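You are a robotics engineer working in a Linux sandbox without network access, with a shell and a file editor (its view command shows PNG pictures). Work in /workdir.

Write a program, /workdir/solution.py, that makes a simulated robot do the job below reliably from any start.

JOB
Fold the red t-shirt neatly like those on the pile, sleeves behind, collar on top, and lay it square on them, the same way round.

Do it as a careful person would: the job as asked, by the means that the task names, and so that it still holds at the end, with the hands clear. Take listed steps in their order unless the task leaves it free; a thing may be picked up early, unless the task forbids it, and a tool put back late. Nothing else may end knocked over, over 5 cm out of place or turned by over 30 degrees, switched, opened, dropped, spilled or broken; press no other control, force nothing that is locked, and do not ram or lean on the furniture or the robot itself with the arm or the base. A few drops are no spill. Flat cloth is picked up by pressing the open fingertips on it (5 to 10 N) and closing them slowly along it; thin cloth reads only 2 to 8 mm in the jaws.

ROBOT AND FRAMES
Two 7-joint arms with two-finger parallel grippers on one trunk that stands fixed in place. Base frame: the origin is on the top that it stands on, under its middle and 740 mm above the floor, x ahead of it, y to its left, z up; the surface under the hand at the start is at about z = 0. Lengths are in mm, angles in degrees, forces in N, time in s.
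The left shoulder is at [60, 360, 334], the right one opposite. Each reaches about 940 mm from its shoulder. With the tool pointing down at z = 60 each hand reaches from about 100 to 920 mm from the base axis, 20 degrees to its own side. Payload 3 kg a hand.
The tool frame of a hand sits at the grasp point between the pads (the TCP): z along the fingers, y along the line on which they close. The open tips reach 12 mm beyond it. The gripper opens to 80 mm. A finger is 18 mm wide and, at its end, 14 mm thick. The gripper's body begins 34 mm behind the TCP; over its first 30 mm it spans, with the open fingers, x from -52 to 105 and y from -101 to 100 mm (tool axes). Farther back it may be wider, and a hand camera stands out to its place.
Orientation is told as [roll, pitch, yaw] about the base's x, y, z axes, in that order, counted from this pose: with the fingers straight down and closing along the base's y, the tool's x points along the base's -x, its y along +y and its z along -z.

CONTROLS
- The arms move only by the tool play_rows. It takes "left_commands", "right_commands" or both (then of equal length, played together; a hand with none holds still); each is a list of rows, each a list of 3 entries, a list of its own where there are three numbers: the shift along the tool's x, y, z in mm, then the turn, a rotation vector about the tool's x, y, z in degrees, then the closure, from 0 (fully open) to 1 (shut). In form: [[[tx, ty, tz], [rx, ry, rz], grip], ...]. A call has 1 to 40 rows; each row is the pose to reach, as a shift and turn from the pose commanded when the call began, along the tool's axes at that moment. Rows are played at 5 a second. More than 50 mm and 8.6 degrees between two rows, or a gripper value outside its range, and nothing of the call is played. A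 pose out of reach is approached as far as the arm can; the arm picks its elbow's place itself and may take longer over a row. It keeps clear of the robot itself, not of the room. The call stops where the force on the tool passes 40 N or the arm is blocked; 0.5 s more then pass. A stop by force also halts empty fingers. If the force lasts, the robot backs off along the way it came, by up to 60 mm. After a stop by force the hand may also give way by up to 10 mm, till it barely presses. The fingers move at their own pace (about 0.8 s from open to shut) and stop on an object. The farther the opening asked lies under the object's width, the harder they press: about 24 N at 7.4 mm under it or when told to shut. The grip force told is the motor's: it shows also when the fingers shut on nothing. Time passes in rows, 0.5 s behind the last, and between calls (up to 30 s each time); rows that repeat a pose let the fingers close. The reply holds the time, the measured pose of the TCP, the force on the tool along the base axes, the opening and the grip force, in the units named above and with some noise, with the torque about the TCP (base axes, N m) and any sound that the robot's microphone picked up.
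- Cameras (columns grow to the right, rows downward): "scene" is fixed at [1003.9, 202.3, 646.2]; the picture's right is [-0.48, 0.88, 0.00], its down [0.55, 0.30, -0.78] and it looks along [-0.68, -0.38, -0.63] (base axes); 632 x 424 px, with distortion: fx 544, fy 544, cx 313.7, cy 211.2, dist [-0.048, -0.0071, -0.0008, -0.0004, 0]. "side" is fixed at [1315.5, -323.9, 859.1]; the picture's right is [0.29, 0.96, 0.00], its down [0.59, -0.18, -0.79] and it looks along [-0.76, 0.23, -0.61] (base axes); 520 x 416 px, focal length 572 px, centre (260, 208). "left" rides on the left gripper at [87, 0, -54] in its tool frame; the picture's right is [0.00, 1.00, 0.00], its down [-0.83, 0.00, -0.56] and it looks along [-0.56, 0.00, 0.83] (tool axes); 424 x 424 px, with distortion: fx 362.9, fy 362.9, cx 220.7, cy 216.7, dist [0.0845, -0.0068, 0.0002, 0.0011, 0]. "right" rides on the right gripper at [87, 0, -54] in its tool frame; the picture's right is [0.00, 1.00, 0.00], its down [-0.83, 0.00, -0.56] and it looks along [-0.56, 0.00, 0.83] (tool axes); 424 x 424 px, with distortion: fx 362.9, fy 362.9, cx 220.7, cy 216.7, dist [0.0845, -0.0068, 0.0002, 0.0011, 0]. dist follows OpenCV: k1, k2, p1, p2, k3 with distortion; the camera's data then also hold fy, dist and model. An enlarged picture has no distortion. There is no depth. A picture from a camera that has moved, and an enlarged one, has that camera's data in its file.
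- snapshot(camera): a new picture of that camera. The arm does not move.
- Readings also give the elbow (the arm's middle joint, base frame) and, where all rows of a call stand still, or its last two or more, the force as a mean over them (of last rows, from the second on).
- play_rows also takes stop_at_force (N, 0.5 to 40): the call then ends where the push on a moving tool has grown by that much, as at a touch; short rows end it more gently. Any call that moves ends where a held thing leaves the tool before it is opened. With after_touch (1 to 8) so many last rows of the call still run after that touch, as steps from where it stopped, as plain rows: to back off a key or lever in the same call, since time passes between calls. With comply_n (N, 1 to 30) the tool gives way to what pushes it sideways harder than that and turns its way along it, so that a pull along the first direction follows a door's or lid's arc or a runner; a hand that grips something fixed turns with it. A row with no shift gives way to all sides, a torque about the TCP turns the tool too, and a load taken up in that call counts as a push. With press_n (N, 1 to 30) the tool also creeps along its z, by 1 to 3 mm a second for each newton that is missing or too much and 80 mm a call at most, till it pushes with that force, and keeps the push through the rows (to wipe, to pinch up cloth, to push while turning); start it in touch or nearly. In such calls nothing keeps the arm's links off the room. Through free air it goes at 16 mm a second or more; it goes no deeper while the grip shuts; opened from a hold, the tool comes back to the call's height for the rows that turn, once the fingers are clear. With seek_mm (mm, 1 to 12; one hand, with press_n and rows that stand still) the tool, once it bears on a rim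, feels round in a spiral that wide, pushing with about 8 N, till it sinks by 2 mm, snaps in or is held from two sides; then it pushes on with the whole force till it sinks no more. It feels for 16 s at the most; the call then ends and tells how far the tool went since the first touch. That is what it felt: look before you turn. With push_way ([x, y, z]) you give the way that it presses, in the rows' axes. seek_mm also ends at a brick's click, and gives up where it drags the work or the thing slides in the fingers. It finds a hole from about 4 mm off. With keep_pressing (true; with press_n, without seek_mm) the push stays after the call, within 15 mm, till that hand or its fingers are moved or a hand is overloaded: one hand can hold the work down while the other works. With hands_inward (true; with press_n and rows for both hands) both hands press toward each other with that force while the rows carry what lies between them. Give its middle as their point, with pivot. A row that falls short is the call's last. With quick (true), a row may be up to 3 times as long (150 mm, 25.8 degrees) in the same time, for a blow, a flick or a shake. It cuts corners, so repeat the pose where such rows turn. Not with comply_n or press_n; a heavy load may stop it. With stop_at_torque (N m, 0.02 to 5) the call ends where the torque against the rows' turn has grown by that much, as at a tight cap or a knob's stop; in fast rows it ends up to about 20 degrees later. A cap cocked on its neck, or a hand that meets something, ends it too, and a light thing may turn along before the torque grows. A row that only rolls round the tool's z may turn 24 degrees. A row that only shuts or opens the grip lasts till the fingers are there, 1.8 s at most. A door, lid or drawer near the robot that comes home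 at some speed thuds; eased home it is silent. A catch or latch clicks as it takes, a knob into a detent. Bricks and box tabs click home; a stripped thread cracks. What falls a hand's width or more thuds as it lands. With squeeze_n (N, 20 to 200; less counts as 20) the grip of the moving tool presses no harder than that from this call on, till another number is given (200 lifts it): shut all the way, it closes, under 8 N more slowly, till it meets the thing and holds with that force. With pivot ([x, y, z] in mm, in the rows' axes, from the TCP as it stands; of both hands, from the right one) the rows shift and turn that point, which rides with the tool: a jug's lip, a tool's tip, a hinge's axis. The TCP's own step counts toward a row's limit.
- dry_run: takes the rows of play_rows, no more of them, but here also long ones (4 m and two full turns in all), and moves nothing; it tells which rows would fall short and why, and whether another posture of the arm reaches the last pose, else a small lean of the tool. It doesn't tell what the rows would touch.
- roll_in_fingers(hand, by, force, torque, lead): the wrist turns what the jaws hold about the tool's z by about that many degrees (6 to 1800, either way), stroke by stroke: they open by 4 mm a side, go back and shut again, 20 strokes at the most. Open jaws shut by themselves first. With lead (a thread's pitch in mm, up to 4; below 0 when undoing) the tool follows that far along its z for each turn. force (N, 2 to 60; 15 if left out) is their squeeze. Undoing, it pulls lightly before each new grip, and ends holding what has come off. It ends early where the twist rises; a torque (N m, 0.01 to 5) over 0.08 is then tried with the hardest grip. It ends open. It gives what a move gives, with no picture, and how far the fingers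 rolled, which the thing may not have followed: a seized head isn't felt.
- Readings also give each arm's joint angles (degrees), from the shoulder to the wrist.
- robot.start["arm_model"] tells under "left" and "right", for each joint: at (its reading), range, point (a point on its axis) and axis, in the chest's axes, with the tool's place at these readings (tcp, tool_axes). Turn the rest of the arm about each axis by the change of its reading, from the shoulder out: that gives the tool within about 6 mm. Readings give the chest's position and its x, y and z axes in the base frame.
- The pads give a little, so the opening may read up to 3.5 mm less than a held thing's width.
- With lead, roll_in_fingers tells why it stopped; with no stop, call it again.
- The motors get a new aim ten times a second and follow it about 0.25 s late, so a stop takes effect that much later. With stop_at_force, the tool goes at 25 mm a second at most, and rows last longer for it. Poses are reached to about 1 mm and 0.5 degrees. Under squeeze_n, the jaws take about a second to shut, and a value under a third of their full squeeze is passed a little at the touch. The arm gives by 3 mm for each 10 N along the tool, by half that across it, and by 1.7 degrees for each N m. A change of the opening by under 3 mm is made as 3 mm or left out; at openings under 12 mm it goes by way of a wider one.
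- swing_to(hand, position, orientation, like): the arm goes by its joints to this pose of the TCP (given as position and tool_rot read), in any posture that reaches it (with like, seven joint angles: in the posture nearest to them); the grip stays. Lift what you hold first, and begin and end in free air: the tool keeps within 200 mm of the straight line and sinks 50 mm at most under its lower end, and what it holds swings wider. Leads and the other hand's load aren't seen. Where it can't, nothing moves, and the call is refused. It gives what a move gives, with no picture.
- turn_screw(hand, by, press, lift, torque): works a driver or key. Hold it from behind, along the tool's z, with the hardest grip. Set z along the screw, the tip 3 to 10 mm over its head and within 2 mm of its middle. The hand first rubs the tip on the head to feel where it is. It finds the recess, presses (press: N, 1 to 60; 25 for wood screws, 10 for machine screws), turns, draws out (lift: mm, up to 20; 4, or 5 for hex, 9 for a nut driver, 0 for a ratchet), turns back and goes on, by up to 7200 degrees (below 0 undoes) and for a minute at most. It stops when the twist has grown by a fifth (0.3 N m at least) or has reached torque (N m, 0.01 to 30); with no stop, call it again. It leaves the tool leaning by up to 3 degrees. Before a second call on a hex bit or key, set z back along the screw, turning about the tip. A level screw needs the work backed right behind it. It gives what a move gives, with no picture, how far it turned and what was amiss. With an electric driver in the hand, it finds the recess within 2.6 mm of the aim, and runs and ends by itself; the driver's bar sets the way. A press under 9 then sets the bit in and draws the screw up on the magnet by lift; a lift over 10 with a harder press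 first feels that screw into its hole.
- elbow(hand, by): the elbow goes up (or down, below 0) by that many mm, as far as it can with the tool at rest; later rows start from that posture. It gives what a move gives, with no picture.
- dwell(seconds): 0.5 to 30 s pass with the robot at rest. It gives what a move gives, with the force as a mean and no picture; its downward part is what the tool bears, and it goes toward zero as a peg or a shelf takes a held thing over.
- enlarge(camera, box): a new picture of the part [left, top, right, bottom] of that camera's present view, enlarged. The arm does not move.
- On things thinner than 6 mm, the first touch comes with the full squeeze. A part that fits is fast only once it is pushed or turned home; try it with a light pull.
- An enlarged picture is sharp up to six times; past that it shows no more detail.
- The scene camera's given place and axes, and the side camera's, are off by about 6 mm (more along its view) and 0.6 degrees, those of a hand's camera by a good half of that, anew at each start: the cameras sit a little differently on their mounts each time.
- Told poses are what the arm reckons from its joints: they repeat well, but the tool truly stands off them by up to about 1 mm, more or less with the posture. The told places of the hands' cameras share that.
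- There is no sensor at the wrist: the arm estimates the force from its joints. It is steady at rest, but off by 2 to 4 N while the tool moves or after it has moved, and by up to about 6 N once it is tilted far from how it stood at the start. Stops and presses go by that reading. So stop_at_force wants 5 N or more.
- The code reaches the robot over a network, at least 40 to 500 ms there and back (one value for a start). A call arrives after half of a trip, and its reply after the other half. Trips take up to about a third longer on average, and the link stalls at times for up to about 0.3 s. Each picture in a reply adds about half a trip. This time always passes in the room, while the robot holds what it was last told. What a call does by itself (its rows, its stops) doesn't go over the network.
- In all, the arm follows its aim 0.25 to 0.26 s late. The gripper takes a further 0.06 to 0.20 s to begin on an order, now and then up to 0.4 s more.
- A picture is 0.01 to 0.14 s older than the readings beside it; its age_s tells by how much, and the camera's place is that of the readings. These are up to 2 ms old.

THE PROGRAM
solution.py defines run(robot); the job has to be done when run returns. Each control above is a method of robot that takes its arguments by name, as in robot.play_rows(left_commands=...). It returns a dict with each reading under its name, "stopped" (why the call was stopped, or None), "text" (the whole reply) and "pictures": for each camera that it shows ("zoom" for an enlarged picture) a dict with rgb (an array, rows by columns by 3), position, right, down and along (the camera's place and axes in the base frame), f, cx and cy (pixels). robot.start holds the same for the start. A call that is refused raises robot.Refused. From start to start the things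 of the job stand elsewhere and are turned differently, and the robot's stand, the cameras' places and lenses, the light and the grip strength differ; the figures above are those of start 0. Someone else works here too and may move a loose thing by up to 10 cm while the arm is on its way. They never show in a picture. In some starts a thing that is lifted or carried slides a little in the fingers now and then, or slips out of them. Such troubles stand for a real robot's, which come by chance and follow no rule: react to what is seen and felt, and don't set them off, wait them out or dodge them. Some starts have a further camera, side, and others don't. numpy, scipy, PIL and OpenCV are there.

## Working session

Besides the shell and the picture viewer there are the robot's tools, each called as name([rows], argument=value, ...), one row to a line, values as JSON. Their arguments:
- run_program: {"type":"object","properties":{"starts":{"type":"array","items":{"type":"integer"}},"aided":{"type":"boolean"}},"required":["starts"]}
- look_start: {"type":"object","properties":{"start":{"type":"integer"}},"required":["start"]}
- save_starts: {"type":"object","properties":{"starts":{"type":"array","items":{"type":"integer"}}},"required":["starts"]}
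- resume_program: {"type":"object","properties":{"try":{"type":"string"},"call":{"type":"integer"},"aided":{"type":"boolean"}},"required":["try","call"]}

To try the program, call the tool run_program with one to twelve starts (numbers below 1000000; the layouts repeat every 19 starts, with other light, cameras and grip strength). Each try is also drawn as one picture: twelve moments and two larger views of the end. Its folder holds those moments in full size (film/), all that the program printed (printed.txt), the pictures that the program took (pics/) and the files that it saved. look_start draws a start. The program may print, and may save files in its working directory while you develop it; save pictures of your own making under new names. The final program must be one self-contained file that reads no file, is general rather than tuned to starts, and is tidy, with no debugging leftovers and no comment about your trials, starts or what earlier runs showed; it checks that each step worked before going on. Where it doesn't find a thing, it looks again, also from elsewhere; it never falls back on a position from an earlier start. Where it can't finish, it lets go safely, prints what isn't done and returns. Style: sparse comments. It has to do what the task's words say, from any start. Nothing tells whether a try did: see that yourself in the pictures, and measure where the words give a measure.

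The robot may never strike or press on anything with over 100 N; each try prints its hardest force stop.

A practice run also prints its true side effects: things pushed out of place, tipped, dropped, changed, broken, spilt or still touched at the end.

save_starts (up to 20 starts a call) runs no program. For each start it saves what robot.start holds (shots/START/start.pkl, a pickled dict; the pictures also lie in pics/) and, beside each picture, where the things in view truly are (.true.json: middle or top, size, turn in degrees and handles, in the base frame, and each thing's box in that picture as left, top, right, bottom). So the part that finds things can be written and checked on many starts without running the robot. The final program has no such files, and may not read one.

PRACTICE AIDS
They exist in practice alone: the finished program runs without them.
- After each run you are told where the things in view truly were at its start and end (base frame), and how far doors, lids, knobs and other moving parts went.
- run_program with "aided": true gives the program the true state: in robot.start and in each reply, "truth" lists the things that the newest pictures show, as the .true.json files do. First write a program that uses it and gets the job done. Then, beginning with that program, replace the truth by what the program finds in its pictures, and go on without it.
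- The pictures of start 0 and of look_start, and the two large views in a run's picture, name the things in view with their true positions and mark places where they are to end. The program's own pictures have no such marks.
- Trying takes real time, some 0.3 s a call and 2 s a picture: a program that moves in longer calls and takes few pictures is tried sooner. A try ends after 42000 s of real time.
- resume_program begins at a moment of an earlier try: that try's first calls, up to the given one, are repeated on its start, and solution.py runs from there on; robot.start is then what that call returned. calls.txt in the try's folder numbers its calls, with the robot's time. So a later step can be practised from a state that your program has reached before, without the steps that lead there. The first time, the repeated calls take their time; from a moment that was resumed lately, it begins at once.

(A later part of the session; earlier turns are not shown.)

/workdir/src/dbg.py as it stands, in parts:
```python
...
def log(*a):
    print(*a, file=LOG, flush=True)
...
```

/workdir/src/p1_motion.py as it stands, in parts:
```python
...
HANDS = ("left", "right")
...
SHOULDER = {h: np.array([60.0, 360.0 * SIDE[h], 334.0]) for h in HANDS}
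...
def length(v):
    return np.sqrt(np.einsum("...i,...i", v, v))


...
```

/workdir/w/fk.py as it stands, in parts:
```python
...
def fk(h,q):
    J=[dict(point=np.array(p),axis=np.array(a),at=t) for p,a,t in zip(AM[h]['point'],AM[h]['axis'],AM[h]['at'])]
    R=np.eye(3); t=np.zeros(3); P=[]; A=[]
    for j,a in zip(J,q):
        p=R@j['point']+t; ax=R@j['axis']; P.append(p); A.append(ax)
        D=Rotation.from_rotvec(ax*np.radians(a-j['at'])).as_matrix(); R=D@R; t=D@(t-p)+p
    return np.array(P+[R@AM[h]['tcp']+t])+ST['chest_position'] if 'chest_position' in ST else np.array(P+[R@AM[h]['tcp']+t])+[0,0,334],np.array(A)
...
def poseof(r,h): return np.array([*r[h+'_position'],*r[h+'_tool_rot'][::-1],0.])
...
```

View /workdir/w/a.jpg

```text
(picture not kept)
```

```bash
cd /workdir; cat > w/pinches.py <<'E'
exec(open('/workdir/w/fk.py').read().split("if __name__")[0])
W=[]
for d in sorted(glob.glob(f'runs/{sys.argv[1]}_*')):
    R={r['n']:r for r in map(json.loads,open(d+'/full.jsonl'))}
    for blk in open(d+'/log.txt').read().split('>> carry')[1:]:
        L=blk.split('\n'); name=L[0].split()[0]; hs=[h for h in HANDS if f"'{h[0]}'" in L[0]]
        C=[(int(l.split()[0][1:]),l.split()[1],l) for l in blk.split('== look')[0].split('\n') if l.startswith(' #')]
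        P=[c for c in C if c[1] in('pinch','press')]
        if len(P)<3: continue
        after=[c for c in C if c[1]=='carry']
        for h in hs:
            w=R[P[-1][0]][h+'_grip_width']; p=poseof(R[P[0][0]],h); w2=R[after[-1][0]][h+'_grip_width'] if after else 9
            W.append(w)
            if min(w,w2)<float(sys.argv[2]): print(d.split('start')[1],name[:5],h[0],'dist',round(length(p[:2]-SHOULDER[h][:2])),'pr',p[4:6].round(),'gap',round(R[P[0][0]][h+'_grip_width']),[(R[n][h+'_position'][2],round(R[n][h+'_ft_force'][2])) for n,_,_ in P],'w',w,w2,'STOP'*any('passed its' in l for _,_,l in P),'roll',R[P[-2][0]][h+'_tool_rot'][0])
print(len(W),np.histogram(W,[0,1.5,2,2.5,3,4,6,99])[0])
E
python w/pinches.py 016 2.0; python w/pinches.py 008 0
```

```text
22 fold_ r dist 571 pr [0. 0.] gap 28 [(22.9, 0), (14.7, 8), (17.1, 1)] w 1.4 9  roll 0.1
22 fold_ l dist 726 pr [0. 0.] gap 29 [(23.6, 1), (15.6, 5), (15.4, 8), (16.7, -1)] w 0.0 9  roll 0.0
25 halve l dist 369 pr [-8.  0.] gap 29 [(22.5, 0), (17.0, 6), (20.7, 0)] w 0.0 9  roll 0.4
25 hang r dist 418 pr [0. 0.] gap 30 [(22.8, -1), (17.2, 7), (20.3, -1)] w 0.0 9  roll -0.1
25 ends l dist 557 pr [0. 0.] gap 31 [(22.6, 0), (16.7, 8), (19.0, 2)] w 1.5 9  roll 0.5
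26 hang r dist 631 pr [0. 0.] gap 29 [(23.0, 1), (16.5, 7), (19.4, 0)] w 1.9 1.9  roll 0.3
26 ends l dist 449 pr [ 0. -0.] gap 29 [(22.9, 0), (14.9, 7), (18.5, 0)] w 0.0 9  roll -0.2
26 ends r dist 385 pr [0. 0.] gap 30 [(23.3, 2), (16.6, 2), (15.8, 7), (19.6, -1)] w 1.1 9  roll 0.5
27 fold_ l dist 378 pr [0. 0.] gap 27 [(23.3, 0), (14.7, 8), (17.7, -2)] w 1.9 1.8  roll 0.1
28 fold_ r dist 464 pr [0. 0.] gap 28 [(23.1, 3), (15.3, 3), (14.6, 9), (16.9, 0)] w 1.9 1.9  roll 0.3
28 fold_ l dist 352 pr [0. 0.] gap 27 [(22.8, 1), (15.5, 4), (15.0, 10), (18.1, -1)] w 0.0 9  roll -0.4
28 halve r dist 572 pr [-8.  0.] gap 29 [(23.2, 3), (17.0, 7), (21.7, 1)] w 0.0 9  roll 0.2
29 fold_ r dist 310 pr [11.  0.] gap 27 [(23.5, 1), (16.4, 2), (15.8, 2), (21.6, 0)] w 1.8 1.8 STOP roll 0.5
29 hang r dist 530 pr [0. 0.] gap 30 [(24.2, 2), (20.5, 8), (24.3, 0)] w 0.0 9  roll 0.3
32 fold_ r dist 501 pr [ 0. -0.] gap 27 [(22.5, 1), (15.5, 3), (14.6, 9), (17.9, 1)] w 0.0 9  roll 0.2
37 fold_ l dist 416 pr [-0. -0.] gap 27 [(23.3, 0), (14.6, 11), (16.5, 0)] w 1.9 1.9  roll 0.0
37 fold_ l dist 493 pr [15. -0.] gap 27 [(23.4, 1), (16.6, 1), (16.3, 7), (18.8, -1)] w 1.9 1.9 STOP roll -0.2
37 halve r dist 395 pr [-8. -0.] gap 30 [(23.6, -2), (16.4, 9), (20.4, 0)] w 1.5 9  roll -0.4
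273 [ 10   8  44  39 116  45  11]
209 [11  7 28 29 79 43 12]
```

```bash
cd /workdir; wc -l src/*.py; cat src/p1_motion.py
```

```text
  125 src/dbg.py
    1 src/exp.py
  267 src/p1_motion.py
  135 src/p2_vision.py
  172 src/p3_shirt.py
  137 src/p4_plan.py
  180 src/p5_skills.py
  149 src/p6_spread.py
  161 src/p7_job.py
 1327 total
"""Spreads the red t-shirt, folds it like those on the pile and lays it on them."""
import contextlib
import functools
import itertools
import re

import cv2
import numpy as np
from scipy import ndimage
from scipy.spatial import cKDTree
from scipy.spatial.transform import Rotation

# A pose is (x, y, z, yaw, pitch, roll, opening) in mm and degrees.
X, Y, Z, YAW, PITCH, ROLL, GAP = range(7)
HANDS = ("left", "right")
SIDE = {"left": 1, "right": -1}
OTHER = {"left": "right", "right": "left"}
SHOULDER = {h: np.array([60.0, 360.0 * SIDE[h], 334.0]) for h in HANDS}
PARK = {h: np.array([430.0, 500.0 * SIDE[h], 260.0, -25.0 * SIDE[h], 0, 0, 80]) for h in HANDS}
PARK_JOINTS = [-21, -22, 0, 152, 0, 49, -46]
UPPER_ARM, FOREARM, WRIST_OFFSET, TOOL_LENGTH = 326.6, 392.8, 88.0, 207.0
BALL_RADII = np.array([85, 80, 80, 85, 58, 58, 54, 38, 38, 30])
CAMERA = np.array([87.0, 0.0, -54.0])
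HOVER = 100.0
EMPTY_GAP = 1.5


class Failed(Exception):
    """The job cannot go on."""


class Untidy(Failed):
    """The shirt has to be spread out and folded anew."""


def length(v):
    return np.sqrt(np.einsum("...i,...i", v, v))


def unit(v):
    return v / (length(v)[..., None] + 1e-9)


def heading(v):
    v = np.asarray(v)
    return np.degrees(np.arctan2(v[..., 1], v[..., 0]))


def way(angle):
    return np.stack([np.cos(np.radians(angle)), np.sin(np.radians(angle))], -1)


def wrap(angle, period=360.0):
    return (angle + period / 2) % period - period / 2


def axes(poses):
    angles = np.moveaxis(np.radians(poses[..., YAW:GAP]), -1, 0)
    (cy, cp, cr), (sy, sp, sr) = np.cos(angles), np.sin(angles)
    x = np.stack([-cy * cp, -sy * cp, sp], -1)
    y = np.stack([cy * sp * sr - sy * cr, sy * sp * sr + cy * cr, cp * sr], -1)
    return np.stack([x, y, np.cross(x, y)], -1)


def easy_yaw(hand, poses):
    """The yaw at which the last joint is in the middle of its range."""
    return heading(poses[..., :2] - SHOULDER[hand][:2]) - 45 * SIDE[hand]


def arm_model(hand, poses):
    """Centres of balls that cover the arm, and the arm's margins (mm) to its limits and to the robot's stand."""
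    shoulder, tcp = SHOULDER[hand], poses[..., :3]
    tx, ty, tz = np.moveaxis(axes(poses), -1, 0)
    top = tcp - TOOL_LENGTH * tz
    elbow = shoulder + [0, 0, 300]
    for _ in range(2):
        back = elbow - top
        wrist = top + WRIST_OFFSET * unit(back - (back * tz).sum(-1, keepdims=True) * tz)
        reach = length(wrist - shoulder)[..., None]
        out = (wrist - shoulder) / reach
        along = np.clip((UPPER_ARM ** 2 - FOREARM ** 2 + reach ** 2) / (2 * reach), -UPPER_ARM, UPPER_ARM)
        elbow = shoulder + along * out + np.sqrt(UPPER_ARM ** 2 - along ** 2) * unit([0, 0, 1] - out[..., 2:] * out)
    palm = tcp - 65 * tz
    balls = np.stack([elbow, (2 * elbow + wrist) / 3, (elbow + 2 * wrist) / 3, wrist, top, tcp - 135 * tz,
                      palm, palm + 68 * ty, palm - 68 * ty, palm + 90 * tx], -2)
    posts = [(length(balls[..., 3:, :2] - at) - BALL_RADII[3:]).min(-1) - radius
             for at, radius in (([0, 0], 40), (shoulder[:2], 95), (SHOULDER[OTHER[hand]][:2], 110))]
    aside, above = length((wrist - shoulder)[..., :2]), np.maximum((wrist - shoulder)[..., Z], 0)
    twist = abs(poses[..., YAW] - easy_yaw(hand, poses))
    bend = 0.4 * (length(np.cross(elbow - top, tz)) - 150)
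    touch = length((tcp - shoulder)[..., :2]) + 3 * tcp[..., Z] - 297
    return balls, np.stack([np.hypot(aside, above) - 220, aside - 140, 705 - reach[..., 0], 3 * (158 - twist), touch, bend, *posts], -1)


def margins(poses):
    balls, limits = zip(*(arm_model(h, p) for h, p in poses.items()))
    if len(balls) == 2:
        gaps = length(balls[0][..., :, None, :] - balls[1][..., None, :, :]) - BALL_RADII - BALL_RADII[:, None]
        limits += (gaps.min((-1, -2))[..., None] - 12,)
    return np.concatenate(limits, -1)


def room(poses):
    """Margin (mm) of simultaneous hand poses to the arms' limits and to each other."""
    return margins(poses).min(-1)


def sweep(hand, start, end, steps=12):
    """Poses from start to end that swing round the shoulder, never closer to it than the ends."""
    share = np.linspace(0, 1, steps + 1)[1:]
    start, end = np.broadcast_arrays(start, end)
    poses = start[..., None, :] + share[:, None] * (end - start)[..., None, :]
    a, b = (p[..., None, :2] - SHOULDER[hand][:2] for p in (start, end))
    radius = length(a) + share * (length(b) - length(a))
    poses[..., :2] = SHOULDER[hand][:2] + radius[..., None] * way(heading(a) + share * (heading(b) - heading(a)))
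    return poses


def changed(pose, **values):
    pose = np.array(pose, float)
    for name, value in values.items():
        pose[..., ("x", "y", "z", "yaw", "pitch", "roll", "gap").index(name)] = value
    return pose


def leeway(poses):
    """Least and most change of yaw, pitch and roll that a hand holding cloth can afford; more high in the air."""
    air = np.clip((poses[..., Z:YAW] - 130) / 150, 0, 1)
    roll = np.clip(poses[..., Z:YAW] - 21, 0, 12) * [0, 0, 1]
    return [-12, -14, 0] - air * [12, 18, 20] - roll, [12, 22, 0] + air * [12, 10, 20] + roll


def leaned(hand, poses):
    """Tips the tool where that eases a pose too near to the shoulder or too far from it."""
    out = poses[..., :2] - SHOULDER[hand][:2]
    reach = np.hypot(length(out) - WRIST_OFFSET, poses[..., Z] + TOOL_LENGTH - SHOULDER[hand][Z])
    wanted = np.maximum(345 - length(out), 0) * (poses[..., Z] < 300) - np.maximum(reach - 675, 0)
    low, high = (limit[..., 1:] for limit in leeway(poses))
    effect = way(poses[..., YAW] - heading(out))
    use = effect * high / high[..., :1]
    lean = np.degrees(wanted[..., None] * use / ((use * effect).sum(-1, keepdims=True) + 0.15) / TOOL_LENGTH)
    pitch, roll = np.moveaxis(np.clip(poses[..., PITCH:GAP] + lean, low, high), -1, 0)
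    return changed(poses, pitch=pitch, roll=roll)


def eased(poses):
    """Tips and turns the tools, step by step, wherever that gives cramped arms more room."""
    def strain(trial):
        turned = sum(((trial[h] - first[h]) ** 2).sum(-1) for h in trial)
        return (np.maximum(20 - margins(trial), 0) ** 2).sum(-1) + 0.3 * turned

    cramped = room(poses) < 15
    first = {h: p[cramped] for h, p in poses.items()}
    best, least = dict(first), strain(first)
    for step, hand, axis in itertools.product((12, -12, 10, -10, 6, -6, 3, -3) * bool(cramped.any()), poses, np.eye(3)):
        low, high = leeway(first[hand]) + first[hand][:, YAW:GAP] * [1, 0, 0]
        trial = best[hand].copy()
        trial[:, YAW:GAP] = np.clip(trial[:, YAW:GAP] + step * axis, low, high)
        cost = strain({**best, hand: trial})
        best[hand], least = np.where((cost < least)[:, None], trial, best[hand]), np.minimum(cost, least)
    poses = {h: p.copy() for h, p in poses.items()}
    for h in poses:
        poses[h][cramped] = best[h]
    return poses


class Arms:
    def __init__(self, robot):
        self.robot, self.reading = robot, robot.start
        self.pose = {h: self.measured(h) for h in HANDS}
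        self.released, self.last_row = [], 0

    def measured(self, hand):
        r = self.reading
        pose = np.array([*r[hand + "_position"], *r[hand + "_tool_rot"][::-1], r[hand + "_grip_width"]], float)
        return changed(pose, yaw=easy_yaw(hand, pose) + wrap(pose[YAW] - easy_yaw(hand, pose)))

    def holds(self, hand):
        return self.reading[hand + "_grip_width"] > EMPTY_GAP

    def play(self, rows, **options):
        """Plays one pose a row; tells whether all of them were reached."""
        count = len(next(iter(rows.values())))
        for part in np.array_split(np.arange(count), -(-count // 40)):
            commands = {}
            for h in rows:
                poses, frame = np.asarray(rows[h])[part], axes(self.pose[h])
                shifts = (poses[:, :3] - self.pose[h][:3]) @ frame
                turns = Rotation.from_matrix(frame.T @ axes(poses)).as_rotvec(degrees=True)
                grips = np.clip(1 - poses[:, GAP] / 80, 0, 1)
                commands[h + "_commands"] = [list(row) for row in zip(shifts.tolist(), turns.tolist(), grips.tolist())]
            self.reading = self.robot.play_rows(**commands, **options)
            reached = not self.reading["stopped"]
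            for h in rows:
                aim, now = np.array(rows[h][part[-1]], float), self.measured(h)
                off = wrap(now[YAW:GAP] - aim[YAW:GAP])
                if self.reading["stopped"] or abs(off).max() > 1.5:
                    aim[YAW:GAP] += off
                if "press_n" not in options and (length(now[:3] - aim[:3]) > 12 or abs(off).max() > 6):
                    reached = False
                aim[:3] = now[:3]
                self.pose[h] = aim
            if not reached:
                self.last_row = part[0] + max(map(int, re.findall(r"row (\d+)", self.reading["text"])), default=len(part)) - 1
                return False
        return True

    def timed(self, paths, speed):
        """Rows along the paths, easing in and out, at about that speed (mm/s) at most."""
        paths = {h: np.vstack([self.pose[h], p]) for h, p in paths.items()}
        steps = np.array([np.diff(p, axis=0) for p in paths.values()])
        turning = abs(steps[..., YAW]) + length(steps[..., PITCH:GAP])
        cost = np.maximum(length(steps[..., :3]) / (speed / 5), turning / 8.2).max(0) + 1e-6
        at = np.r_[0, np.cumsum(cost)]
        pace = np.r_[0.5, np.ones(max(0, int(np.ceil(at[-1] - 1.4)))), 0.65, 0.25]
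        times = np.cumsum(pace) / pace.sum() * at[-1]
        return {h: np.stack([np.interp(times, at, column) for column in p.T], 1) for h, p in paths.items()}

    def follow(self, paths, speed=235):
        """Goes along the paths; where the arms get in each other's way, goes on in smaller steps."""
        for share in (1, 0.5, 0.25):
            rows = self.timed(paths, speed * share)
            if self.play(rows):
                return True
            if self.reading["stopped"]:
                break
            paths = {h: r[min(self.last_row, len(r) - 1):] for h, r in rows.items()}
            self.lift_elbows()
        return False

    def lift_elbows(self):
        for h in HANDS:
            if length(arm_model(h, self.pose[h])[0][0] - self.reading[h + "_elbow"]) > 70:
                with contextlib.suppress(self.robot.Refused):
                    self.reading = self.robot.elbow(hand=h, by=150)

    def rise(self):
        low = {h: [changed(p, z=HOVER)] for h, p in self.pose.items() if p[Z] < HOVER - 12}
        if low:
            self.follow(low)
        self.lift_elbows()

    def route(self, goals):
        """Paths to the goals, in the order that keeps the arms farthest apart."""
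        routes = [[goals], [PARK, goals]]
        for h in HANDS:
            routes += [[{**goals, h: self.pose[h]}, goals], [{**goals, h: PARK[h]}, goals],
                       [{**self.pose, h: PARK[h]}, {**goals, h: PARK[h]}, goals]]
        options = []
        for route in routes:
            paths = {h: np.vstack([sweep(h, a[h], b[h]) for a, b in zip([self.pose] + route, route)]) for h in HANDS}
            options.append((min(room(paths).min(), 25) - 5 * len(route), paths))
        return max(options, key=lambda option: option[0])[1]

    def travel(self, goals):
        """Takes the empty hands to the goals and parks a hand that has none."""
        goals = {**PARK, **goals}
        self.rise()
        if self.follow(self.route(goals)):
            return True
        self.rise()
        for h in sorted(HANDS, key=lambda h: length(self.pose[h][:2] - PARK[h][:2])):
            with contextlib.suppress(self.robot.Refused):
                self.reading = self.robot.swing_to(hand=h, position=PARK[h][:3].tolist(), orientation=[0, 0, PARK[h][YAW]],
                                                   like=PARK_JOINTS)
                self.pose[h] = self.measured(h)
        return self.follow(self.route(goals))
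```

```bash
cd /workdir; cat src/p4_plan.py src/p5_skills.py
```

```text
# A track lists (x, y, z, heading of the closing line) from the pinch, where that heading points into the cloth,
# to the release, and last the point where the open fingers leave the cloth.
TOUCH, LET_GO, PILE_TOP = 14.0, 21.0, 42.0


def waypoint(xy, z, closing):
    xy = np.asarray(xy, float)
    return np.stack(np.broadcast_arrays(xy[..., 0], xy[..., 1], z, closing), -1)


def track(*waypoints, brush=16.0):
    waypoints = np.broadcast_arrays(*waypoints)
    onward = unit((waypoints[-1] - waypoints[-2]) * [1, 1, 0, 0])
    return np.stack([*waypoints, waypoints[-1] + brush * onward], -2)


def hand_choices(tracks):
    close = len(tracks) == 2 and length(tracks[0][..., :2] - tracks[1][..., :2]).min() < 200
    for hands in itertools.permutations(HANDS, len(tracks)):
        for turns in itertools.product((-90, 90), repeat=len(tracks)):
            poses, twist = {}, 0
            for hand, turn, path in zip(hands, turns, tracks):
                pose = np.concatenate([path + [0, 0, 0, turn], np.zeros(path.shape[:-1] + (3,))], -1)
                off = (pose[..., YAW] - easy_yaw(hand, pose)).mean(-1)
                pose[..., YAW] += (wrap(off) - off)[..., None]
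                poses[hand], twist = leaned(hand, changed(pose, pitch=-8 * close)), twist + abs(wrap(off))
            yield poses, 40 - twist / 20


def assign_hands(tracks):
    """The margin of the best way to share the tracks among the hands, and their poses."""
    def rated(poses, limit):
        return min(room(poses).min(), limit), poses, limit

    rough = sorted(itertools.starmap(rated, hand_choices(tracks)), key=lambda choice: -choice[0])
    fine = [rated(eased(poses), limit) for margin, poses, limit in rough[:3] if margin > rough[0][0] - 45]
    return max(fine, key=lambda choice: choice[0])[:2]


def best_room(tracks, fine=False):
    choices = list(hand_choices(tracks))
    rooms = np.array([np.minimum(room(poses).min(-1), limit) for poses, limit in choices])
    if fine:
        hopeful = (rooms > np.maximum(rooms.max(0) - 30, -90)) & (rooms.max(0) < 15) & (rooms >= np.sort(rooms, axis=0)[-3])
        for i, (poses, _) in enumerate(choices):
            rooms[i, hopeful[i]] = room(eased({h: p[hopeful[i]] for h, p in poses.items()})).min(-1)
    return rooms.max(0)


def pinch_room(frame, points, fine=False):
    closing = frame.angle + heading(points[1] - points[0])
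    return best_room([waypoint(frame.place(point), TOUCH, closing)[..., None, :] for point in points], fine)


def fold_track(frame, start, end, gap, last, steps=8):
    """Turns the cloth over in an arc, so that the point under the inner finger goes from start to end."""
    shift = np.subtract(end, start)
    rise = max(0.36 * length(shift), 28)
    closing = frame.angle + 90 * np.round(heading(shift) / 90) - 90
    arc = [waypoint(frame.place(start + shift * (1 - np.cos(t)) / 2), TOUCH + (last - TOUCH) * t / np.pi + rise * np.sin(t), closing)
           for t in np.linspace(0, np.pi, steps + 1)[1:]]
    return track(waypoint(frame.place(start) - gap / 2 * way(closing), TOUCH, closing), *arc, brush=45)


def halving_room(frame, fine=False):
    return best_room([fold_track(frame, (x, 395), (x, 10), 30, 32, steps=1) for x in (-70, 70)], fine)


def folding_room(frame, fine=False):
    sides = [best_room([fold_track(frame, (side * 130, 25), (side * 36, 25), 28, LET_GO, steps=1),
                        fold_track(frame, (side * 175, 337), (side * 20, 337), 28, LET_GO, steps=1)], fine) for side in (1, -1)]
    return np.min([*sides, halving_room(frame, fine) + (10 if fine else 22)], axis=0)


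def rim_of(polygon):
    return np.vstack([polygon, resampled(polygon, 50)[0]])


def placements(clearance, footprint, keep=2400):
    """Frames in which the footprint lies best on the free table, and its clearance in each."""
    spots = GRID[::8, ::8][clearance[::8, ::8] > 0.55 * clearance.max()]
    angles = np.tile(np.arange(-180, 180, 7.5), len(spots))
    frames = Frame(Frame(np.repeat(spots, 48, axis=0), angles).place(-footprint.mean(0)), angles)
    clear = sample(clearance, frames[:, None].place(rim_of(footprint)), -99).min(1)
    best = np.argsort(-np.minimum(clear, 25) + np.random.default_rng(0).random(len(clear)))[:keep]
    return frames[best], clear[best]


def hang_tracks(frame, point, closing, drop, run, level=0.0):
    """Lifts one point and lays the cloth out behind it, so that the point ends at the frame's origin."""
    turned = closing + wrap(frame.angle - closing, 180)
    start = frame.place([0, -run - 20])
    return [track(waypoint(point, level + TOUCH, closing), waypoint(point, level + 200, closing), waypoint((point + start) / 2, drop + 20, turned),
                  waypoint(start, drop + 20, turned), waypoint(frame.place([0, -0.55 * run]), 0.55 * drop, turned),
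                  waypoint(frame.origin, LET_GO, turned))]


def spread_tracks(frame, points, drop, run, flip, stretch=0.0, last=LET_GO):
    """Lifts two points, left and right as seen from the cloth, and lays the cloth out behind the frame's origin."""
    middle, across = np.mean(points, 0), points[1] - points[0]
    before = heading(across) - 90
    after = before + wrap(frame.angle + 180 * (not flip) - before)
    start = frame.place([0, -run - 25])
    tracks = []
    for side, point in zip((-1, 1), points):
        def held(centre, z, share):
            angle = before + share * (after - before)
            return waypoint(centre + side * way(angle + 90) * (length(across) + stretch) / 2, z, angle)
        rising = [held(middle + s * (start - middle), (0.5 + 0.5 * s ** 0.5) * (drop + 35), s) for s in (0, 0.25, 0.5, 0.75, 1)]
        sinking = [held(frame.place([0, -back * run]), max(height * drop, last), 1) for back, height in ((0.6, 0.56), (0.18, 0.14), (0, 0))]
        tracks.append(track(waypoint(point, TOUCH, before), *rising, *sinking))
    return tracks


def slide_track(clearance, packet, middle, angle):
    """The way of the packet's middle to its new place that keeps it best on the free table."""
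    share = np.linspace(0, 1, 13)
    roomy = GRID.reshape(-1, 2)[clearance.argmax()] - (packet.middle + middle) / 2
    rim = Frame(packet.middle, packet.angle).local(rim_of(packet.corners))
    options = []
    for bulge, turning in itertools.product((0, 0.4, 0.8), ((0, 1), (0, 0.6), (0, 0.3), (0.25, 0.6), (0.4, 1))):
        places = packet.middle + np.outer(share, middle - packet.middle) + np.outer(np.sin(np.pi * share), bulge * roomy)
        angles = packet.angle + np.interp(share, turning, (0, wrap(angle - packet.angle)))
        clear = sample(clearance, Frame(places[:, None], angles[:, None]).place(rim), -99).min(1)
        options.append((np.minimum(clear, 15).sum() - 20 * bulge + 10 * np.ptp(turning), waypoint(places, TOUCH, angles)))
    return max(options, key=lambda option: option[0])[1]


def drag_track(packet, pile, bite, gap):
    """Draws the packet by its folded edge from behind the pile onto it, so high that it hardly rubs on the pile's edge."""
    angle = packet.angle + wrap(pile.angle - packet.angle)
    ramp = [(pile.size[1] + ahead, z) for ahead, z in ((63, 105), (8, 130), (-77, 165), (-127, 150))]
    landing = ((pile.size[1] - packet.size[1]) / 2 + bite - 5, PILE_TOP + 33)
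    return track(waypoint(packet.place([0, bite - gap / 2]), TOUCH + 3, packet.angle), waypoint(packet.place([0, bite + 5]), 75, packet.angle),
                 *(waypoint(pile.place([0, up]), z, angle) for up, z in ramp + [landing]))


def facing_out(points, mask):
    """The two points in the order left, right as seen from the cloth."""
    points = np.array(points)
    outward = way(heading(points[1] - points[0]) + 90)
    return points if (points[0] - GRID[mask].mean(0)) @ outward > 0 else points[::-1]


class Eyes:
    """Finds things with the hand cameras and keeps a map of the free table."""

    def __init__(self, robot, arms):
        self.robot, self.arms = robot, arms
        self.free, self.known = np.zeros((2,) + GRID.shape[:2], bool)
        self.clearance, self.pile, self.places = None, None, {}
        self.errors = {h: np.zeros(2) for h in HANDS}

    def snap(self, hand, level=4.0):
        picture = dict(self.robot.snapshot(camera=hand)["pictures"][hand])
        picture["cx"], picture["cy"] = self.errors[hand] + [picture["cx"], picture["cy"]]
        return View(picture, level)

    def calibrate(self):
        views = []
        for yaw in (-130, 10):
            goals = {h: changed(PARK[h], yaw=yaw * SIDE[h], pitch=34) for h in HANDS}
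            for h, pose in goals.items():
                pose[:3] = [430, 260 * SIDE[h], 620] - axes(pose) @ CAMERA
            if not self.arms.travel(goals):
                return
            views.append({h: self.snap(h) for h in HANDS})
        self.errors = {h: aiming_error(views[0][h], views[1][h]) for h in HANDS}

    def look(self, target, height=650.0, level=4.0):
        """Looks down on the target with whichever hand does that best."""
        yaw, pitch, away = (v.ravel() for v in np.meshgrid(np.arange(-180, 180, 15.0), [34, 26, 18, 10], [1, 0.92]))
        options = []
        for hand in HANDS:
            poses = changed(np.tile(PARK[hand], (len(yaw), 1)), yaw=yaw, pitch=pitch)
            frames = axes(poses)
            poses[:, :3] = [*target, 0] - frames @ [-0.49, 0, 0.87] * (height * away)[:, None] - frames @ CAMERA
            margin = room({hand: poses, OTHER[hand]: np.broadcast_to(PARK[OTHER[hand]], poses.shape)})
            effort = abs(yaw - self.arms.pose[hand][YAW]) / 10 + abs(yaw - easy_yaw(hand, poses)) / 20
            score = np.minimum(margin, 40) - 0.6 * abs(pitch - 34) - 150 * (1 - away) - effort
            options.append((score.max(), hand, poses[score.argmax()]))
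        for _, hand, pose in sorted(options, key=lambda option: -option[0]):
            if self.arms.travel({hand: pose}):
                view = self.snap(hand, level)
                if level < 20:
                    self.map_table(view)
                return view
        raise Failed("the arms cannot get to a place to look from")

    def map_table(self, view):
        sure, covered = morph(view.seen, cv2.MORPH_ERODE, 20), morph(view.shirt, cv2.MORPH_DILATE, 30)
        bare = view.wood & ~morph(view.pile, cv2.MORPH_DILATE, 24)
        self.free = np.where(sure & ~covered, bare, self.free | sure & ~self.known)
        self.known |= sure
        self.clearance = depth_in(largest(morph(~morph(~self.free, cv2.MORPH_OPEN, 10), cv2.MORPH_OPEN, 60)))

    def survey(self):
        """Looks over the table for its free part, the shirt and the pile."""
        sizes = {"shirt": LEAST_AREA, "pile": LEAST_AREA}
        self.places = {}
        for count, spot in enumerate(([420, 200], [250, -100], [480, -420], [650, 0], [600, 450], [250, -600], [250, 600])):
            view = self.look(spot)
            for name in sizes:
                mask = getattr(view, name)
                if area(mask) > sizes[name]:
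                    sizes[name], self.places[name] = area(mask), middle_of(mask)
            if count >= 2 and len(self.places) == 2:
                return
        raise Failed("the " + " and the ".join(name for name in sizes if name not in self.places) + " cannot be found")

    def find(self, name, height=650.0, level=4.0):
        """A view that shows all of the shirt or the pile."""
        for attempt in range(5):
            view = self.look(self.places[name] + 40 * (attempt > 1) * way(120 * attempt), height if attempt < 2 else 680, level)
            mask = getattr(view, name)
            if area(mask) < LEAST_AREA:
                self.survey()
                continue
            self.places[name] = middle_of(mask)
            if view.shows_all(mask) or attempt == 4:
                return view
        raise Failed(f"the {name} cannot be found")

    def measure_pile(self):
        self.pile = Packet(self.find("pile", 480, PILE_TOP - 8).pile)
        return self.pile


class Hands(Arms):
    """Handles cloth."""

    def press(self, hands, force):
        """Lowers the hands from just above the cloth till they push with that force."""
        idle = {h: np.clip(self.reading[h + "_ft_force"][Z], 0, 3) for h in hands}
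        for rows in (5, 3, 3, 5, 5):
            before = {h: self.pose[h][Z] for h in hands}
            self.play({h: [self.pose[h]] * rows for h in hands}, press_n=float(force + max(idle[h] for h in hands)))
            pushes = {h: (self.reading[h + "_ft_force"][Z] - idle[h]) / force for h in hands}
            hands = [h for h in hands if pushes[h] < (0.62 if before[h] - self.pose[h][Z] > 0.6 else 0.4)
                     and f"({h} hand)" not in self.reading["text"]]
            if not hands:
                break

    def pinch(self, poses, inwards, gap):
        """Closes on the cloth so that the inner finger stays where it is."""
        if not self.play({h: [changed(p, z=p[Z] + up, gap=gap) for up in (62, 42, 28, 19, 13, 9)] for h, p in poses.items()}):
            return False
        self.press(list(poses), 7)
        rows = {h: [changed(self.pose[h] + np.r_[share * inwards[h] * gap / 2, up, np.zeros(4)], gap=(1 - share) * gap)
                    for share, up in ((0.25, 0), (0.5, 0), (0.75, 0.3), (1, 0.8), (1.2, 2.5), (1.3, 6))] for h in poses}
        if not self.play(rows):
            self.play({h: np.array(r[1:]) + [0, 0, 1, 0, 0, 0, 0] for h, r in rows.items()})
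        return all(self.holds(h) for h in poses)

    def let_go(self, onward, gap):
        """Opens so that the finger behind stays where it is, brushes onward and lifts the hands off."""
        rows = {}
        for h, step in onward.items():
            first = unit(step) * gap / 2
            stages = [(share * first, 0, share) for share in (0.4, 0.7, 1)] + [(first + share * (step - first), 1, 1) for share in (0.4, 0.8)]
            rows[h] = [changed(self.pose[h] + np.r_[shift, up, np.zeros(4)], gap=share * gap)
                       for shift, up, share in stages + [(step, up, 1) for up in (8, 25, 50, 70, 76)]]
        self.play(rows)

    def tauten(self, paths):
        """Draws the hands apart to the paths' span, or narrows the paths if the cloth is taut before."""
        outward = {h: np.r_[unit((p[1] - paths[OTHER[h]][1])[:2]), np.zeros(5)] for h, p in paths.items()}

        def missing():
            return sum((p[1] - self.pose[h]) @ outward[h] for h, p in paths.items()) / 2

        if missing() > 6:
            self.follow({h: [changed(self.pose[h], z=70)] for h in paths})
            if not self.play({h: [self.pose[h] + missing() * outward[h]] for h in paths}, stop_at_force=5):
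                return {h: p - (missing() + 2) * outward[h] for h, p in paths.items()}
        return paths

    def approach(self, poses, gap):
        arrived = self.travel({h: changed(p, z=p[Z] + HOVER - TOUCH, gap=gap) for h, p in poses.items()})
        self.lift_elbows()
        return arrived

    def carry(self, tracks, gap, speed, shake_at=0):
        """Pinches the cloth at the tracks' starts, takes it along them and lets go."""
        paths = assign_hands(tracks)[1]
        starts = {h: p[0] for h, p in paths.items()}
        if not self.approach(starts, gap):
            return False
        if not self.pinch(starts, {h: way(t[0, 3]) for h, t in zip(paths, tracks)}, gap):
            self.let_go({h: np.zeros(2) for h in paths}, gap)
            return False
        if len(paths) == 2:
            paths = self.tauten(paths)
        done = not shake_at or self.follow({h: p[1:shake_at + 1] for h, p in paths.items()})
        if done and shake_at:
            self.play({h: [changed(self.pose[h], z=self.pose[h][Z] - dip) for dip in (80, 0, 80, 0)] for h in paths}, quick=True)
        done = self.follow({h: p[shake_at + 1:-1] for h, p in paths.items()}, speed) and done
        if any(self.holds(h) and self.pose[h][Z] > p[-1, Z] + 60 for h, p in paths.items()):
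            self.follow({h: [changed(p[-2], z=p[-2, Z] + 15)] for h, p in paths.items()}, 150)
        done = done and all(self.holds(h) for h in paths)
        self.released = [self.pose[h][:2] for h in paths]
        self.let_go({h: p[-1, :2] - p[-2, :2] for h, p in paths.items()}, gap)
        return done

    def slide(self, path, force):
        """Presses the open fingertips on folded cloth and slides it along."""
        choices = [assign_hands([path + [0, 0, 0, turn]]) for turn in (0, 90)]
        (hand, poses), = choices[int(choices[0][0] < min(20, choices[1][0]))][1].items()
        poses = changed(poses, gap=80)
        if not (self.approach({hand: poses[0]}, 80) and self.follow({hand: [changed(poses[0], z=poses[0, Z] + 21)]}, 90)):
            return False
        self.press([hand], force)
        done = self.play(self.timed({hand: changed(poses[1:], z=self.pose[hand][Z])}, 110), press_n=force)
        self.follow({hand: [changed(self.pose[hand], z=self.pose[hand][Z] + HOVER - TOUCH)]})
        return done
```

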